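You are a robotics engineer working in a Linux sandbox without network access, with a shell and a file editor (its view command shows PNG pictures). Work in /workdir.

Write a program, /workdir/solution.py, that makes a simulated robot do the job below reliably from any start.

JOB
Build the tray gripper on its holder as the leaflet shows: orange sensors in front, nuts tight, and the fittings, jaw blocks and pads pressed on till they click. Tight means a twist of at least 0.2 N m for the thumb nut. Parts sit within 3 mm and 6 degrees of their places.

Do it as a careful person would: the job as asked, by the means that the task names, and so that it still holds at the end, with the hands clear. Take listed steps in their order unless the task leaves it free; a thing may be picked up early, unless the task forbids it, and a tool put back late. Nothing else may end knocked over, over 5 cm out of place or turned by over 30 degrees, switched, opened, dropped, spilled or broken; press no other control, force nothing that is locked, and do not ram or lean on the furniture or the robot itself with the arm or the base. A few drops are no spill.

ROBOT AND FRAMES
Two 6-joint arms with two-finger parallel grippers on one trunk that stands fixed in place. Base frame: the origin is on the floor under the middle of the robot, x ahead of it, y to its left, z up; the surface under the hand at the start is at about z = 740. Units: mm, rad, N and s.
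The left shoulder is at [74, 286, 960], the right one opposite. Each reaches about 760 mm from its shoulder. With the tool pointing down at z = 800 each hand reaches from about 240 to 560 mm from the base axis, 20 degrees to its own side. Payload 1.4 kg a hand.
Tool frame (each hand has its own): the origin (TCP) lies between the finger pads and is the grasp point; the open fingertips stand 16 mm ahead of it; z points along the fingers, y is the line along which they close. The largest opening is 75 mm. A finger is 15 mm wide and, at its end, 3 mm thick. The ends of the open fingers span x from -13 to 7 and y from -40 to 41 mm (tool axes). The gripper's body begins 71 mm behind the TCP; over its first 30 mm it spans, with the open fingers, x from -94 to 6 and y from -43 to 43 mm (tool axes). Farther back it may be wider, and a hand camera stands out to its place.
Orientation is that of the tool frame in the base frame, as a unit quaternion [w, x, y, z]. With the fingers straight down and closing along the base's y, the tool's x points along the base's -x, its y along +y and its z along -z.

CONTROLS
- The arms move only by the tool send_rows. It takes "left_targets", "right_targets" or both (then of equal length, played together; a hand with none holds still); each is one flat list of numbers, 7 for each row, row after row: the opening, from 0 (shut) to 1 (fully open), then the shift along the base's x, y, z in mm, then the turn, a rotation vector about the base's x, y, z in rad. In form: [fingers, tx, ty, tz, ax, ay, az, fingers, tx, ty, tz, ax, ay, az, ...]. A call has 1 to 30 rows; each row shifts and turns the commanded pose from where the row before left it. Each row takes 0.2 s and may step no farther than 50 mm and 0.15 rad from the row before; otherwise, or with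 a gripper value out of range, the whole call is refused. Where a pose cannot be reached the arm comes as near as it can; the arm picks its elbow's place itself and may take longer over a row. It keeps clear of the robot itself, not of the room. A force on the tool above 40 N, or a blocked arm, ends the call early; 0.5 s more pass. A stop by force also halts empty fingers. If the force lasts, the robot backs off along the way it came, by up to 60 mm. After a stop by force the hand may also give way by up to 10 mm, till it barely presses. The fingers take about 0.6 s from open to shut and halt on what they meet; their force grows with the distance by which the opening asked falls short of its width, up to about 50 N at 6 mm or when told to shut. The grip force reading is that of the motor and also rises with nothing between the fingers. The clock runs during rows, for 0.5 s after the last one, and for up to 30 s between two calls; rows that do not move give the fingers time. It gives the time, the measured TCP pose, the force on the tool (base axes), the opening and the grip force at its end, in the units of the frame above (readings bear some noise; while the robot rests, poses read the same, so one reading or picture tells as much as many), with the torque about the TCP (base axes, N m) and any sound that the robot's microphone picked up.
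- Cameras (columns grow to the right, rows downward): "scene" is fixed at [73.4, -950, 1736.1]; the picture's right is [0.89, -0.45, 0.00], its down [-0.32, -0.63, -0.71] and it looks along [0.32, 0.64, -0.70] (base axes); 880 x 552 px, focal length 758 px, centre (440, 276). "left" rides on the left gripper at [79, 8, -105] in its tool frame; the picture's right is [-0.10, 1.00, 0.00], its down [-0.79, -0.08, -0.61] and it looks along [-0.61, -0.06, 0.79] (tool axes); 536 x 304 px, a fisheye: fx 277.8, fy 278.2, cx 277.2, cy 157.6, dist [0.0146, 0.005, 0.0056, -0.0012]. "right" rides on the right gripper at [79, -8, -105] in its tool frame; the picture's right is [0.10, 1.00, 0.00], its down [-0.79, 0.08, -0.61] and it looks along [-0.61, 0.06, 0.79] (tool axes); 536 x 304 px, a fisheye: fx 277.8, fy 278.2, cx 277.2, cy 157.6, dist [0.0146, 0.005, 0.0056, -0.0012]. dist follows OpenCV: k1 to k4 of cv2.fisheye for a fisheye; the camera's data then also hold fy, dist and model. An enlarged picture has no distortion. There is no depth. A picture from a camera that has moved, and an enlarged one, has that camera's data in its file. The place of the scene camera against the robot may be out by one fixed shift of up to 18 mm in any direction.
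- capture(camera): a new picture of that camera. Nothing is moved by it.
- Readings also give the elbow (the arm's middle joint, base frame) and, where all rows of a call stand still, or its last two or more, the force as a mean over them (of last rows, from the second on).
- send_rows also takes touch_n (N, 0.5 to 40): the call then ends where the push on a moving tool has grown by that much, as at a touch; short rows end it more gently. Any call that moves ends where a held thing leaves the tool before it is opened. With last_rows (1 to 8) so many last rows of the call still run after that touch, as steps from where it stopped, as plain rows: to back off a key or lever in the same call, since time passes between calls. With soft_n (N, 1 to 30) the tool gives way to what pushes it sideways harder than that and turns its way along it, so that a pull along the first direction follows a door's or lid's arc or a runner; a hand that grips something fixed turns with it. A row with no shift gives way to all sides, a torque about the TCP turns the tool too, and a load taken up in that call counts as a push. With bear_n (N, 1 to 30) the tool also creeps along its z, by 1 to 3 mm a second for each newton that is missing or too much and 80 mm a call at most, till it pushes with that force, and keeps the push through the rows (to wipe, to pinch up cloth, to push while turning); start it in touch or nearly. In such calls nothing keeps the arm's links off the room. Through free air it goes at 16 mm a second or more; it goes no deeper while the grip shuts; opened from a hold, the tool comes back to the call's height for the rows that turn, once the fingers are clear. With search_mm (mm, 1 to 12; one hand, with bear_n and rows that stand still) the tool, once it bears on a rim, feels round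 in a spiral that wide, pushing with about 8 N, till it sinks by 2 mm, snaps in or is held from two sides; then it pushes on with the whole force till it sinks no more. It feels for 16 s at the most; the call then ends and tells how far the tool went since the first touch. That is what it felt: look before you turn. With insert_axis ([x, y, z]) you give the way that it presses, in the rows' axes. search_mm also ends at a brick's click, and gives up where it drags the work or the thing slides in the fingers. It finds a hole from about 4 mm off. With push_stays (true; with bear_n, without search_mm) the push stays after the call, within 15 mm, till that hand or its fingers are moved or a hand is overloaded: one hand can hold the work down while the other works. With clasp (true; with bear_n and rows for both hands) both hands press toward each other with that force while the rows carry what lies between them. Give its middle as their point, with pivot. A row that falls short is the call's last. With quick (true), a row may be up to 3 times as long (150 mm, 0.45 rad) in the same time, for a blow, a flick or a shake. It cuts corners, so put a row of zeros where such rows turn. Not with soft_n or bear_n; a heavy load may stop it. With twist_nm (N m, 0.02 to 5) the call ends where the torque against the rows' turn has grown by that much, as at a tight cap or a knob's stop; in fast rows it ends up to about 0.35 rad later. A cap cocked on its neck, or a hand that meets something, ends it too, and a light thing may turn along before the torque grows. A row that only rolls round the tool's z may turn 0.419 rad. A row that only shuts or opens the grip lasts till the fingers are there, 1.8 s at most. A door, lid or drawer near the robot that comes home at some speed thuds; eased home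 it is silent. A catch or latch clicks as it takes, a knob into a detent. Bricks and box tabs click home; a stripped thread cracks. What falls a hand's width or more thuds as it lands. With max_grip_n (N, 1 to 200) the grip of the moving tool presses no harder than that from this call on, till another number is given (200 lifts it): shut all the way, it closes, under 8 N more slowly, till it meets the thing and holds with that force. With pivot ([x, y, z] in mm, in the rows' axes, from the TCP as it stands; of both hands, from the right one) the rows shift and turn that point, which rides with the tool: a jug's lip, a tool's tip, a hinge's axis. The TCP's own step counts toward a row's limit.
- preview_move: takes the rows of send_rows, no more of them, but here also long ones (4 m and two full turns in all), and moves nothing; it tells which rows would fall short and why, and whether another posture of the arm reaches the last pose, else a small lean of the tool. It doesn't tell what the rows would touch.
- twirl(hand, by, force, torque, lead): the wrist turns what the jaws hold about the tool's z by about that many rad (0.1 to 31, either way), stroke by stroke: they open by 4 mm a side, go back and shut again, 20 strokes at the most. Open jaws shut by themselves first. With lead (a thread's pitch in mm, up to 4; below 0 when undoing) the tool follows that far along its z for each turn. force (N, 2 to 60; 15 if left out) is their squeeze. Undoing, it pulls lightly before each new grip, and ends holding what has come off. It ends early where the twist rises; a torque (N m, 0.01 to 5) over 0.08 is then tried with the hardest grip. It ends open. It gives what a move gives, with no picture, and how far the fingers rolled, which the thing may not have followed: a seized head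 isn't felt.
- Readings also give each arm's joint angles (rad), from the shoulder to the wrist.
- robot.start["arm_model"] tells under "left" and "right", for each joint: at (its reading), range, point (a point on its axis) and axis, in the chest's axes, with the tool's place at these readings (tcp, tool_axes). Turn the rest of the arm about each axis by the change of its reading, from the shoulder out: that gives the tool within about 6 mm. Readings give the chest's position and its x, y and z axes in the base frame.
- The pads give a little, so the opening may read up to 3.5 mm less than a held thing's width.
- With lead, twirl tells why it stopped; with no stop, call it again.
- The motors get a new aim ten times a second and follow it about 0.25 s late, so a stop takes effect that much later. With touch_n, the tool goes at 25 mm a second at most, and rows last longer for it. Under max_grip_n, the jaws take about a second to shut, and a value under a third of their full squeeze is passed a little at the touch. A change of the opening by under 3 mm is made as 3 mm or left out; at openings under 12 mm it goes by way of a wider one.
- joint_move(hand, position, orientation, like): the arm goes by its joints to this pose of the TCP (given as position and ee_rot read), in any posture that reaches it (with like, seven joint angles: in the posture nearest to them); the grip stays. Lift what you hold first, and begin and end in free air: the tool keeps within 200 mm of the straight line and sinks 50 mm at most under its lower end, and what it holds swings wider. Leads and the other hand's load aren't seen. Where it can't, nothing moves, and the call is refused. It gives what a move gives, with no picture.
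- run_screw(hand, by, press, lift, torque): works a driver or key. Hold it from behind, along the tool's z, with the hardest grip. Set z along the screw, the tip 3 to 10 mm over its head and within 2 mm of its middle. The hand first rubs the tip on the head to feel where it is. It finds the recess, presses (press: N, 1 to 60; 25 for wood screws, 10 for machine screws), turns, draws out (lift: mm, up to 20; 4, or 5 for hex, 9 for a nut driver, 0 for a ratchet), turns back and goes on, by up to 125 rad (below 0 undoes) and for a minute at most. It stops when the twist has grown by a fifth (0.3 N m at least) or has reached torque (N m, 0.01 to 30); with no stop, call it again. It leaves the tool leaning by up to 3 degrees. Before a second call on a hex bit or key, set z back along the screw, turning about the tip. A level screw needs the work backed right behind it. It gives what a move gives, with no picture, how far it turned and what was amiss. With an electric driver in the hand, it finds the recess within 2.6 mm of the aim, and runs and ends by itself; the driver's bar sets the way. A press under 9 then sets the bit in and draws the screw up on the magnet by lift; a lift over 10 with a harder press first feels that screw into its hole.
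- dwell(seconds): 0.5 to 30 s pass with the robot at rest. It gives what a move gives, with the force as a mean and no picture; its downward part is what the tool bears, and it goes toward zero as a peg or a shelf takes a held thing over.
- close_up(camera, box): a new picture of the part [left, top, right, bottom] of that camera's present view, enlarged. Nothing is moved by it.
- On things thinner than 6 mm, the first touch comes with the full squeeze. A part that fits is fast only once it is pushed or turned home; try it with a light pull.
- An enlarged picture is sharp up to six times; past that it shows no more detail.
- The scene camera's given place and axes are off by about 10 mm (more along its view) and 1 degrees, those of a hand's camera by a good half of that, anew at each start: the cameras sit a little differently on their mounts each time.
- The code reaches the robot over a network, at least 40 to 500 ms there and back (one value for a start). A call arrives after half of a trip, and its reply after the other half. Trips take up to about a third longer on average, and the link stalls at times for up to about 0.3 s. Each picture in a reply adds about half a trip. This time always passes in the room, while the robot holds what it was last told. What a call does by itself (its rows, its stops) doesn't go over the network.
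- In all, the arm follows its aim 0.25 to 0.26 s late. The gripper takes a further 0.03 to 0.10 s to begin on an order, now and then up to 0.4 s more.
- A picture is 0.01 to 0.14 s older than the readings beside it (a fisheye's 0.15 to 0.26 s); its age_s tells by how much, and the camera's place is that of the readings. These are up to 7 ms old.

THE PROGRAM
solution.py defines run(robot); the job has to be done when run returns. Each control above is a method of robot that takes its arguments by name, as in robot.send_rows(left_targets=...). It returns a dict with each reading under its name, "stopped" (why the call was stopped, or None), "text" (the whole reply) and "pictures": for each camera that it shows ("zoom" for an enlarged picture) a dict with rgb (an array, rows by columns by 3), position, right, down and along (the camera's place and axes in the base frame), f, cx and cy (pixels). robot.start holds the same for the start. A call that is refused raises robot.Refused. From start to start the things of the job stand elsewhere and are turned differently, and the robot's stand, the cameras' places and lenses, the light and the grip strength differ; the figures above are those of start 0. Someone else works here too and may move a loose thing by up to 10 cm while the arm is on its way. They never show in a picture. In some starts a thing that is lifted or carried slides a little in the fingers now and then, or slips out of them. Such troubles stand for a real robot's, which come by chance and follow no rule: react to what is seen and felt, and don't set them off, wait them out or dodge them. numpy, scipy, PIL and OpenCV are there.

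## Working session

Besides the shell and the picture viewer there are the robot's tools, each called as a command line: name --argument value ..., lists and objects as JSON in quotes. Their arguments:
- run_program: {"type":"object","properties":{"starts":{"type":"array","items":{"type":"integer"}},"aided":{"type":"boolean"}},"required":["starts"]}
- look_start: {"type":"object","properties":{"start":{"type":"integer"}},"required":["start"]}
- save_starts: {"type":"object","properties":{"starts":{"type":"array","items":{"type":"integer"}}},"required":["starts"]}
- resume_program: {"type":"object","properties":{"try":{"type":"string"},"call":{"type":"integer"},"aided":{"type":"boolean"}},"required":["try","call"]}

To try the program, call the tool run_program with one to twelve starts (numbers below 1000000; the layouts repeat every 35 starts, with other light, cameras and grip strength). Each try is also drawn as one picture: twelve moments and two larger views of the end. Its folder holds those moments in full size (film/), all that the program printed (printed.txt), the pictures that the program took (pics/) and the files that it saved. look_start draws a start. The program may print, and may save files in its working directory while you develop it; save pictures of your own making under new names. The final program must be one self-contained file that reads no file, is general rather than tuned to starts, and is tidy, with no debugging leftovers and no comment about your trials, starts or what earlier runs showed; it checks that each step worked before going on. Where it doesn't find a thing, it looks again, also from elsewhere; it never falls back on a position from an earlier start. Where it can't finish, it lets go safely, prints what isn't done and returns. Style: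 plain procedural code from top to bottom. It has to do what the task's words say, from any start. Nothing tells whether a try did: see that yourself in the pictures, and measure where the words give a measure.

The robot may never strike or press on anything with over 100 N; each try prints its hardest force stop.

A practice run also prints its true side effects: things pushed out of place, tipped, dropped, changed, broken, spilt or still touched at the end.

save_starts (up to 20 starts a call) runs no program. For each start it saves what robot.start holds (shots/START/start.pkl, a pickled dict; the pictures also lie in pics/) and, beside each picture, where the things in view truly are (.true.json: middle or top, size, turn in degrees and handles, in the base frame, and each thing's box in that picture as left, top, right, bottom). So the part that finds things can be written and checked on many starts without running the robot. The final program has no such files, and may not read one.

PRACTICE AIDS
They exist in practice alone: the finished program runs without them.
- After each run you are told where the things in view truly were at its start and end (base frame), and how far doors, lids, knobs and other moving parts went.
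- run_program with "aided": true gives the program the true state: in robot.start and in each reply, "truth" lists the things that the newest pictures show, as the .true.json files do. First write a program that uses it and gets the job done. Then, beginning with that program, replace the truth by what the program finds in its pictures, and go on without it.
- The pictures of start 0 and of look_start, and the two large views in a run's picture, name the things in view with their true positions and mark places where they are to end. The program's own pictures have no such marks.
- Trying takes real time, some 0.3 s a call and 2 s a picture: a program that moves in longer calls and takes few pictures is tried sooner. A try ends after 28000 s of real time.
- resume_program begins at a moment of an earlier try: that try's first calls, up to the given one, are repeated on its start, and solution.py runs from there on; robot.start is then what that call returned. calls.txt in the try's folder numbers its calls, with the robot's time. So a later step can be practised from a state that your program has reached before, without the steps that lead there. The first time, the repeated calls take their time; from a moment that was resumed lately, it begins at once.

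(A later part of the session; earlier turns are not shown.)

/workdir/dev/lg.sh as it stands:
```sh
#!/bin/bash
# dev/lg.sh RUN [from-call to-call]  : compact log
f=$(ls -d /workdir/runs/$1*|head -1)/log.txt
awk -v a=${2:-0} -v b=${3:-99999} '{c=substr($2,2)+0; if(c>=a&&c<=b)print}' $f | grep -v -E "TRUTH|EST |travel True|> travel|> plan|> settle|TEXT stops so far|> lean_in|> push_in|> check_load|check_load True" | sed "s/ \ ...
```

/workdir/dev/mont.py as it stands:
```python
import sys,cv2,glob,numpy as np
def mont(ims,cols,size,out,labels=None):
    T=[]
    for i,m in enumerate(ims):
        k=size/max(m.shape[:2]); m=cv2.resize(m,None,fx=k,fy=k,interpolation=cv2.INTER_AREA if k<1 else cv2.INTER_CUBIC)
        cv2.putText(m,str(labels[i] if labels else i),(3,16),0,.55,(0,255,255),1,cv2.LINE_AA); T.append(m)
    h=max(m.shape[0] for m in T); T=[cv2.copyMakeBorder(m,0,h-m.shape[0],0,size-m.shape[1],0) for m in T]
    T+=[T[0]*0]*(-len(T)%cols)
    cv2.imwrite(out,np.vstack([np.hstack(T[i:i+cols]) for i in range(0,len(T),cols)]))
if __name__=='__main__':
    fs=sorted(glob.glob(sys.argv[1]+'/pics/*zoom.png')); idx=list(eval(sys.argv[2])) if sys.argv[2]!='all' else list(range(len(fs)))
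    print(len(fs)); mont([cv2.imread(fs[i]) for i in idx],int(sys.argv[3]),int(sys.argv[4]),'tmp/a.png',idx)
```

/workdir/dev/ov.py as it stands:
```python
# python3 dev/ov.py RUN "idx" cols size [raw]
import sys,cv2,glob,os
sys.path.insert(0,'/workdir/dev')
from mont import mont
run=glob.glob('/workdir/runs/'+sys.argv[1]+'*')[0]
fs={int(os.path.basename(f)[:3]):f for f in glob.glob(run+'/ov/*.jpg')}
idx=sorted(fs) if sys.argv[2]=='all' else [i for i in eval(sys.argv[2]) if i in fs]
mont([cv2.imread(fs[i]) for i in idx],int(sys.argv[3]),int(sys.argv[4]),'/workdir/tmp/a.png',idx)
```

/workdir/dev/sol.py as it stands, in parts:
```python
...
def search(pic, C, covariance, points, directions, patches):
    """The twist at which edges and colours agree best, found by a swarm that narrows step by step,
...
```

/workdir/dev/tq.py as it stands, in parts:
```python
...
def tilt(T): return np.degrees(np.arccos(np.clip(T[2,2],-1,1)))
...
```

```bash
cd /workdir; for r in runs/019_* runs/023_* runs/024_*; do echo $r; grep -E "TRUTH (holder|pad|plate)" $r/log.txt | sed 's/ \+/ /g' | cut -d' ' -f4- | cut -c1-150; done 2>/dev/null | head -70; python3 dev/sm.py 024_start16 | sed 's/ sk0,0//g' | tail -7 | cut -c1-250
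```

```text
runs/019_start2
plate [482.6 -63.8 834.2] yaw-0.2 tilt0.3 err [3.7 9.9 0.2] true (479.0, -74.0, 889.0) -91.0 0
plate [479.9 86.3 834.4] yaw-0.2 tilt1.3 err [1.5 9.3 0.4] true (479.0, 76.0, 889.0) -91.0 0
pad [482.8 -64.2 934.5] yaw-0.8 tilt0.6 err [ 3.9 9.7 -0.2] true (479.0, -74.0, 944.0) -92.0 1
pad [480.9 84.8 934.5] yaw-0.1 tilt0.7 err [ 2. 158.9 -0.2] true (479.0, -74.0, 944.0) -92.0 1
runs/019_start3
plate [426.9 -31.3 834.2] yaw-1.6 tilt0.9 err [-0.7 -5.6 0.2] true (428.0, -25.0, 889.0) -90.0 1
plate [430.3 118.5 834.5] yaw-1.7 tilt0.7 err [ 0.4 -5.8 0.5] true (430.0, 125.0, 889.0) -90.0 1
pad [430. 121.6 934.6] yaw-2.3 tilt3.3 err [ 1.3 145. -0.1] true (429.0, -23.0, 944.0) -90.0 1
pad [427.7 -29.8 934.2] yaw-1.5 tilt1.5 err [-0.4 -5.6 -0.5] true (428.0, -24.0, 944.0) -90.0 1
runs/023_start1
plate [478.6 178.2 833.8] yaw0.4 tilt0.5 err [ 0.1 3.1 -0.2] true (479.0, 175.0, 889.0) -90.0 1
plate [480.2 28. 834.1] yaw0.8 tilt0.5 err [0.5 2.3 0.1] true (480.0, 26.0, 889.0) -90.0 1
pad [480.9 28.6 934.5] yaw0.9 tilt1.1 err [ 0. 0.7 -0.2] true (481.0, 28.0, 944.0) 90.0 1
pad [481.2 177.5 936. ] yaw-0.5 tilt0.5 err [ 0.2 149.4 1.3] true (481.0, 28.0, 944.0) 90.0 1
runs/023_start11
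plate [485.7 128.3 834. ] yaw0.3 tilt0.4 err [5.1 2.5 0. ] true (481.0, 126.0, 889.0) -90.0 0
plate [486. -21.3 834.2] yaw-0.1 tilt0.3 err [ 1.2 -2.3 -0.8] true (485.0, -19.0, 890.0) -91.0 7
pad [486.5 -21.4 934.2] yaw0.2 tilt1.2 err [ 5.5 -146.6 0.5] true (481.0, 125.0, 943.0) -91.0 1
pad [486.4 128.8 933.9] yaw-0.2 tilt0.5 err [ 4.4 2.8 -0.8] true (482.0, 126.0, 944.0) -90.0 1
runs/023_start14
plate [282.6 284.8 752.3] yaw179.5 tilt93.2 err [-307.4 578.8 -49.8] true (590.0, -239.0, 799.0) -90.0 3
plate [328.9 33. 765.5] yaw-0.5 tilt89.7 err [-261.9 217. -33.2] true (590.0, -239.0, 799.0) -90.0 3
pad [ 602.9 -344.1 739.7] yaw-154.1 tilt0.2 err [ -9.1 -12.1 0. ] true (612.0, -332.0, 749.0) -63.0 0
pad [ 658.6 -427.8 739.7] yaw-170.2 tilt0.1 err [ 46.6 -95.8 0. ] true (612.0, -332.0, 749.0) -63.0 0
runs/023_start16
plate [ 571.6 -164.1 747.8] yaw152.2 tilt16.2 err [ 17.5 -14.9 1.7] true (540.0, -143.0, 799.0) -90.0 2
plate [ 543.6 -131.7 744. ] yaw-178.8 tilt0.0 err [ 3.6 11.3 -0. ] true (540.0, -143.0, 799.0) -90.0 2
pad [ 572.4 -242.8 739.6] yaw11.8 tilt0.1 err [ 5.4 11.2 -0.1] true (567.0, -254.0, 749.0) -79.0 0
pad [ 606.2 -324.4 739.7] yaw2.1 tilt0.1 err [ 39.1 -70.4 0. ] true (567.0, -254.0, 749.0) -79.0 0
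runs/023_start19
TRUTH plate [ 591.4 -117.7 743.9] yaw-3.1 tilt0.8 err [ 1.2 -29.9 -0.1] true (590.0, -87.0, 799.0) -90.0 2
TRUTH plate [593.8 -73.6 743.9] yaw-3.1 tilt1.0 err [ 3.5 12.5 -0.1] true (590.0, -87.0, 799.0) -90.0 2
TRUTH pad [ 634.1 -247. 740.2] yaw-14.9 tilt0.1 err [ -4.9 -117. 0.5] true (639.0, -130.0, 749.0) 117.0 0
TRUTH pad [ 638. -163.2 739.6] yaw24.1 tilt0.1 err [ -1. -33.1 -0.1] true (639.0, -130.0, 749.0) 117.0 0
runs/023_start5
TRUTH plate [ 590.1 -149.3 744. ] yaw-1.1 tilt0.0 err [ 0.1 -12.3 -0. ] true (590.0, -137.0, 799.0) -90.0 2
TRUTH plate [ 593.7 -149. 740.6] yaw-1.3 tilt1.3 err [ 3.7 -10.7 -3.4] true (590.0, -137.0, 799.0) -90.0 2
TRUTH pad [ 716.6 -201.3 739.9] yaw-7.6 tilt0.3 err [11.6 29.6 0.2] true (705.0, -231.0, 749.0) -93.0 0
TRUTH pad [ 701.8 -245.1 739.9] yaw-4.8 tilt0.2 err [ -3.2 -14.1 0.2] true (705.0, -231.0, 749.0) -93.0 0
runs/024_start0
plate [ 431.4 -124.1 834.2] yaw-0.4 tilt0.2 err [ 1.5 -0.2 0.2] true (430.0, -124.0, 889.0) -90.0 0
plate [430.8 26.3 834.3] yaw-0.5 tilt0.3 err [0.7 1. 0.3] true (430.0, 25.0, 889.0) -90.0 0
pad [ 431.9 -124.3 934.3] yaw-0.5 tilt0.6 err [ 4. -145.4 -9.4] true (428.0, 21.0, 953.0) 89.0 1
pad [430.7 25.9 934.3] yaw-0.1 tilt0.8 err [0.8 0.8 0.6] true (430.0, 25.0, 943.0) 90.0 0
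runs/024_start14
plate [534.3 27.3 834.5] yaw0.5 tilt0.3 err [3.4 2.1 0.5] true (531.0, 25.0, 889.0) -89.0 0
plate [ 535.2 -123.2 834.4] yaw0.2 tilt0.1 err [4.3 1.7 0.4] true (531.0, -125.0, 889.0) -90.0 1
pad [ 535.3 -123.5 934.5] yaw0.1 tilt0.6 err [ 5.4 -0.5 -0.2] true (530.0, -123.0, 944.0) -90.0 1
pad [534.6 26.9 934.6] yaw0.7 tilt0.4 err [ 5.7 148.9 -11.1] true (529.0, -122.0, 955.0) -90.0 1
runs/024_start16
plate [481.8 124. 834.2] yaw-0.0 tilt0.4 err [ 2. -0.4 0.2] true (480.0, 124.0, 889.0) -90.0 2
plate [482. -26.6 834.3] yaw0.2 tilt1.9 err [ 3. -2.4 0.2] true (479.0, -26.0, 889.0) -90.0 2
pad [481.8 -30.2 934.3] yaw0.1 tilt2.0 err [ 2.8 -2.5 -0.4] true (479.0, -28.0, 944.0) -90.0 2
pad [482.2 123.4 934.2] yaw0.4 tilt0.0 err [ 3.2 148.4 0.5] true (479.0, -25.0, 943.0) -90.0 1
runs/024_start19
plate [529.4 70.5 834.9] yaw-1.5 tilt0.7 err [ 0.3 -4.1 0.9] true (529.0, 74.0, 889.0) 89.0 2
plate [530.1 220.2 833.8] yaw-1.6 tilt1.1 err [ 0.1 -3.8 -0.2] true (530.0, 225.0, 889.0) -91.0 0
pad [ 639.1 -136.9 740.1] yaw-152.9 tilt0.3 err [ 0.1 -6.9 0.4] true (639.0, -130.0, 749.0) 117.0 0
runs/024_start4
plate [433.1 25.3 834.3] yaw1.3 tilt0.8 err [2. 0. 0.3] true (431.0, 26.0, 889.0) -89.0 1
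plate [ 433. -124.9 834.5] yaw0.3 tilt0.2 err [ 3. -0.1 0.5] true (430.0, -125.0, 889.0) -90.0 0
pad [432.9 26.7 934.4] yaw1.5 tilt1.0 err [ 1.8 -0.1 0.7] true (431.0, 27.0, 943.0) -89.0 1
pad [ 433.2 -125.3 933.9] yaw0.1 tilt0.8 err [ -0.9 -140.4 -38.8] true (434.0, 15.0, 982.0) -89.0 2
runs/024_start5
plate [532.3 23.1 834.2] yaw-0.1 tilt0.5 err [ 1.3 -1.4 0.1] true (531.0, 25.0, 889.0) -90.0 1
plate [532.3 173.3 834.2] yaw1.1 tilt0.2 err [ 1.4 -0.8 0.2] true (531.0, 174.0, 889.0) -89.0 0
pad [532.5 173.1 934.2] yaw0.8 tilt0.6 err [ 2.6 -1. 0.5] true (530.0, 174.0, 943.0) -89.0 0
pad [532.5 24.1 934.3] yaw-0.2 tilt0.8 err [ 2.5 -149.8 0.6] true (530.0, 174.0, 943.0) -89.0 0
plate c513 p150: [r t27s2>t27s0] L15.3 p1.38 @[-0.1 -0. -0. ] y0.1 t1.6  65s
plate c535 p158: [r t54s2>t54s0] L11.1 p0.03 @[0. 0. -0.5] y-0.2 t1.7  68s
pin c559 p165: [r t-40s30>t-51s45] !check_load(c571) L19.5 p-0.0 @[0.1 -0.1 2. ] y0.0 t2.6  64s
pin c581 p172: [l t60s30>t54s0] !check_load(c594) L19.0 p-0.7 @[-0. 0.1 0.1] y0.0 t1.3  72s
pad c604 p178: [r t27s0>t27s1] L4.79 p1.68 L1.77 <snap> L-0.1 @[-0.1 -0.3 0. ] y0.0 t1.0  84s
pad c632 p185: [r t45s0>t45s2] L0.74 p0.19 L0.23 <snap> L-2.6 @[0. 0.1 0. ] y0.5 t0.4  100s
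 missing [] 1751.5s
```

```bash
cd /workdir/dev; cat > /tmp/st2.py <<'E'
import re,glob,numpy as np,collections
out=collections.defaultdict(list)
for f in sorted(glob.glob('/workdir/runs/024_*/log.txt')):
    kind='';cur=[]
    for l in open(f):
        w=l.split()
        if len(w)>4 and w[2]=='>' and w[3]=='fit_part': kind=w[4]
        if len(w)>4 and w[2]=='<' and w[3]=='push_in' and '[' in l:
            m=re.search(r'\[([^\]]*)\] yaw\S+ tilt(\S+)',l);p=np.array(m[1].split(),float);cur.append((round(float(np.hypot(*p[:2])),1),float(m[2])))
        if len(w)>4 and w[2]=='<' and w[3]=='slide_in':
            out[kind].append((max(c[0] for c in cur),max(c[1] for c in cur),w[4][0]));cur=[]
for k,v in out.items(): print(k,' '.join(f'{a}/{b}{"" if c=="T" else "F"}' for a,b,c in v))
E
python3 /tmp/st2.py; cd ..; W=220 dev/lg.sh 024_start19 668 692 | grep -v PIC | head -70
```

```text
dowel 1.8/0.5 1.3/0.7 1.4/0.3 0.9/0.3 1.5/0.3 1.3/0.6 0.6/0.2 1.0/0.3 0.9/0.1 1.2/0.6 1.7/0.6 1.1/0.7
adapter 1.3/0.1 0.4/0.4 0.7/0.6 1.6/0.4 1.9/0.9 0.8/0.6
head 0.3/0.5 3.8/1.7 0.8/0.7 3.2/1.0 2.5/1.3 0.5/0.3
nut 1.8/0.3 0.9/0.2 1.0/0.1 1.7/0.1 1.2/0.6 0.5/0.2 0.7/0.5 0.5/0.8 1.6/0.4 0.3/0.4 0.8/0.2 0.8/0.2
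fitting 0.9/0.2 0.7/0.2 1.0/0.8 0.8/0.5 1.2/0.7 0.7/0.6 1.4/0.5 1.0/0.2 0.8/0.4 0.9/0.3 1.3/0.6 1.7/1.3
jaw 0.7/0.1 0.5/0.3 2.1/1.4 1.2/0.8 1.7/0.1 0.8/0.2 1.4/1.3 2.2/0.8 1.6/0.5 1.1/0.4 0.5/0.2 0.4/0.4
buffer 1.2/0.6 1.5/0.4 0.6/0.8 1.9/1.2 0.4/0.5 0.6/0.8 1.6/0.9 0.9/0.8 0.3/0.2 2.5/0.9 1.9/1.1 0.6/0.5
sensor 0.6/0.3 0.5/0.6 0.2/0.5 0.8/0.5 1.7/0.1 0.7/0.4 1.4/2.5 1.8/0.7 1.3/0.3 0.2/0.4 2.0/0.2 1.0/0.6
plate 1.4/0.3 0.4/0.3 22.1/4.0F 16.6/1.0F 1.8/0.5 0.5/0.5 1.5/0.6 0.8/0.1 1.5/0.7 1.2/0.3 0.3/0.9 0.5/0.5 0.4/0.8 0.6/0.5
pin 0.5/0.2 1.1/2.1 1.3/0.7 2.5/1.1 1.7/0.2 1.3/0.6 1.4/1.2 0.9/2.5 1.6/1.0 0.9/1.2 1.9/0.4 1.5/1.3
pad 1.1/0.9 0.7/0.2 0.9/0.8 6.2/1.8 1.3/0.5 1.1/0.7 0.5/0.3 1.6/0.3 2.7/1.2 1.1/0.3
c668 r n2 o14 [2. -0.7 -0.6] -> t1069.6 [579.4, -80.5, 858.4] F [-1.5, -1.2, -0.1] gap 14.2 0.1 
c669 r n2 o14 [-0.2 -0. -0.8] -> t1070.6 [579.2, -80.4, 856.9] F [-1.3, -0.9, 0.4] gap 14.2 0.2 
c670 r n1 o0 [0. 0. 0.] -> t1071.6 [579.1, -80.2, 856.9] F [1.0, 1.2, 0.3] gap 3.3 56.1 
c671 r n4 o0 [0.3 0.6 32. ] -> t1073.0 [578.4, -80.0, 885.9] F [0.9, 0.2, -0.3] gap 3.3 55.8 
c672 fit stand n16 e1.00 c1.00 s2.0 r4 [-0.1 0.9 0.1] 0.1deg
c672 fit plate n153 e0.86 c1.00 s2.6 r2 [0.1 -0.1 0.4] 0.1deg
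c672 fit pad n60 e0.85 c0.89 s4.2 r1 [-0.2 -0.4 0.4] 0.2deg
c672 fit plate n56 e0.89 c1.00 s1.6 r3 [-0.5 0.2 -0.1] 0.3deg
c672 < take True 
c672 > install right plate
c672 > bring right plate
c673 r n26 o0 [-63.6 163.9 103.4] -> t1079.2 [516.1, 85.1, 989.0] F [-2.6, -2.3, -0.9] gap 3.3 56.0 
c674 fit jaw n21 e0.52 c0.88 s13.8 r6 [2.4 3.5 2.1] 0.7deg
c674 fit jaw wobble n22 e0.95 c0.89 s2.9 r22 [2.6 3.7 5. ] 1.0deg
c674 fit buffer n50 e0.94 c0.86 s0.2 r2 [0.2 0.1 0.1] 0.2deg
c674 fit plate n56 e0.89 c1.00 s0.5 r3 [-0. -0. 0.] 0.1deg
c675 fit plate n74 e0.81 c1.00 s4.1 r6 [-1.1 -2.5 2.2] 0.3deg
c675 fit plate wobble n67 e0.37 c1.00 s3.2 r24 [5.8 2.8 3.9] 1.1deg
c675 fit jaw n111 e0.77 c0.98 s1.6 r1 [0.1 0.1 -0.3] 0.3deg
c675 fit pad n67 e0.84 c1.00 s0.6 r1 [0.1 0.1 -0.3] 0.2deg
c675 fit pad n21 e0.86 c1.00 s0.9 r1 [-0.3 -0. -0.1] 0.1deg
c675 fit sensor n86 e0.87 c1.00 s1.3 r2 [0.3 0.1 -0.2] 0.5deg
c675 fit plate n177 e0.70 c1.00 s3.7 r5 [1.3 -0.1 0.8] 1.7deg
c675 < bring None 
c675 < install False 
c675 > put_away right
c675 > set_down right [381.7 -359.8 759.9] yaw0.1 tilt38.5
c676 r n30 o0 [-73.2 -442.3 -108.1] -> t1086.6 [442.2, -358.1, 884.5] F [-1.5, 0.9, -0.5] gap 3.3 55.6 
c677 r n2 o0 [0. 0. 0.] -> t1087.6 [442.2, -358.1, 884.5] F [-1.0, 0.3, -0.2] gap 3.3 56.2 
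c678 fit block n21 e0.81 c0.29 s0.7 r4 [-0.6 0.4 -0.1] 0.1deg
c678 fit block wobble n21 e0.81 c0.29 s0.4 r14 [-0.2 0.7 -0.7] 0.2deg
c678 fit pad n40 e0.75 c1.00 s0.4 r3 [-0.4 0.4 -0.2] 0.0deg
c678 fit pad wobble n39 e0.72 c1.00 s0.2 r13 [-0.1 0.6 -0.4] 0.1deg
c678 fit pin n52 e0.83 c0.59 s2.3 r1 [-0.5 -0. -0.2] 0.4deg
c678 fit plate n56 e0.77 c1.00 s0.8 r3 [0.2 0. -0.2] 0.2deg
c678 fit plate wide n58 e0.76 c1.00 s0.4 r18 [2.8 0. -1.5] 2.5deg
c678 fit plate wide n60 e0.88 c1.00 s2.6 r40 [5.5 -0.2 -14.2] 4.3deg
c679 r n3 o0 [-3. 0.4 -20.6] -> t1089.3 [440.7, -357.7, 863.7] F [2.2, -0.2, -1.1] gap 3.3 56.1 
c680 r n4 o0 [0. 0. -9.] {'touch_n': 4} -> t1090.7 [440.5, -357.9, 855.1] F [-0.5, 0.1, 0.2] gap 3.3 56.5 
c681 r n1 o14 [0. 0. 0.] -> t1091.7 [440.6, -357.9, 854.8] F [0.7, 0.6, 0.1] gap 14.2 0.2 
c682 r n5 o14 [0.2 -0.2 42. ] -> t1093.2 [440.8, -357.8, 895.4] F [1.2, -0.2, 0.1] gap 14.2 0.2 
c682 < set_down True 
c682 < put_away True 
c682 > next_leg plate arr
c682 < next_leg tuple [417. -360. 803.] cost4.3 right w4.0 sl0 sk0,0 t15s0>t54s0 final
c682 > take plate leg
c683 r n6 o14 [-5. -0.2 -13.9] -> t1095.2 [434.5, -358.3, 881.7] F [1.4, 0.4, 0.7] gap 14.2 0.0 
c684 fit pad n26 e0.85 c1.00 s0.3 r4 [0.4 -0.3 0.2] 0.1deg
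c684 fit pad wobble n26 e0.85 c1.00 s0.1 r14 [0.4 -0.2 0.1] 0.1deg
c684 fit pin n40 e0.88 c0.43 s1.4 r1 [-0.3 0. -0.2] 0.4deg
c684 fit plate n52 e0.54 c1.00 s0.8 r19 [0.1 -1.2 -0. ] 1.5deg
c684 fit plate wide n160 e0.34 c1.00 s5.8 r40 [7.2 -2.6 0.2] 7.3deg
c684 > forget plate
c684 < forget None 
c684 > find_fallen pic plate list
c684 < find_fallen True [514.4 -359.7 774.8] yaw173.5 tilt89.1 mid [459.5 -360.1 775.7] on None
c684 < take False 
c684 > next_leg plate arr
c684 < next_leg None 
c684 > nudge plate
c685 r n9 o0 [95.9 9.4 -87.9] -> t1113.3 [531.5, -348.6, 794.8] F [-0.7, -0.1, 0.5] gap 0.0 40.5 
c686 fit plate n75 e0.67 c1.00 s10.4 r27 [-2.2 -1.1 -3.4] 0.7deg
c686 fit plate wide n79 e0.70 c1.00 s6.4 r51 [-1.6 -1.4 -4.1] 0.6deg
c686 fit plate wide n82 e0.77 c1.00 s4.7 r67 [1.8 -2.4 -6.4] 1.5deg
c687 r n3 o0 [0.2 -1.1 -18.4] -> t1114.8 [532.2, -348.5, 775.8] F [-0.9, 0.1, -0.1] gap 0.0 41.1 
c688 r n2 o0 [-0.3 -1.3 0.4] -> t1115.8 [530.8, -350.1, 774.8] F [0.6, 0.8, -0.3] gap 0.0 40.5 
c689 r n2 o0 [1.2 -0.9 -2. ] -> t1116.8 [532.2, -351.0, 772.9] F [1.3, 0.3, -0.3] gap 0.0 40.3 
c690 r n11 o0 [-52. 0. 0.] {'touch_n': 14} -> t1119.6 [480.8, -352.3, 773.3] F [0.8, 0.3, 0.1] gap 0.0 40.1 
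c691 r n3 o0 [4. -0. 15.] -> t1120.7 [484.9, -352.0, 787.6] F [0.5, -1.1, -0.4] gap 0.0 40.3 
c691 > forget plate
```

```bash
cd /workdir; W=200 dev/lg.sh 024_start4/ 634 641 | head -60
```

```text
awk: fatal: cannot open file `/workdir/runs/024_start4/calls.txt/log.txt' for reading: Not a directory
```

```bash
cd /workdir; W=200 dev/lg.sh 024_start4 634 641 | head -60
```

```text
c634 r n1 o0 [0. 0. 0.] -> t1034.9 [434.1, -454.2, 777.9] F [-0.5, -0.1, 0.1] gap 12.6 53.8 
c635 r n4 o0 [-0.9 -38.7 -1.1] -> t1036.4 [433.3, -493.5, 778.1] F [-0.4, 1.4, -0.8] gap 12.6 54.1 
c636 PIC 180 r zoom f997
c636 fit pin n70 e0.70 c0.91 s3.1 r4 [0.2 -0.7 -0. ] 1.2deg
c636 fit pin wide n69 e0.72 c0.98 s4.3 r21 [0.4 -0.6 -1. ] 3.6deg
c636 fit pin wide n70 e0.64 c0.96 s3.0 r48 [0.4 -0.9 -1. ] 2.4deg
c636 < take True 
c636 > install right pin
c636 > bring right pin
c637 r n23 o0 [-1.5 298.5 84.5] -> t1042.1 [433.0, -194.9, 863.4] F [0.2, 1.1, 0.5] gap 12.6 53.9 
c638 PIC 181 r zoom f780
c638 < check_load False 
c638 < check_load False 
c639 r n3 o0 [-1.1 2.5 -0.1] -> t1043.8 [430.8, -193.0, 862.3] F [0.5, -0.4, -0.6] gap 12.6 54.4 
c640 PIC 182 r zoom f803
c640 < check_load False 
c640 < check_load False 
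c640 < bring None 
c640 < install False 
c640 > put_away right
c640 > set_down right [398. -447.5 747. ] yaw-90.0 tilt90.0
c641 r n20 o0 [-41.5 -302.3 -70.5] -> t1048.9 [388.7, -493.5, 793.0] F [0.3, 0.1, 0.0] gap 12.6 53.6 
```

```bash
cd /workdir; python3 dev/ov.py 024_start4 "[180,181,182]" 3 536
```

```text
(no output)
```

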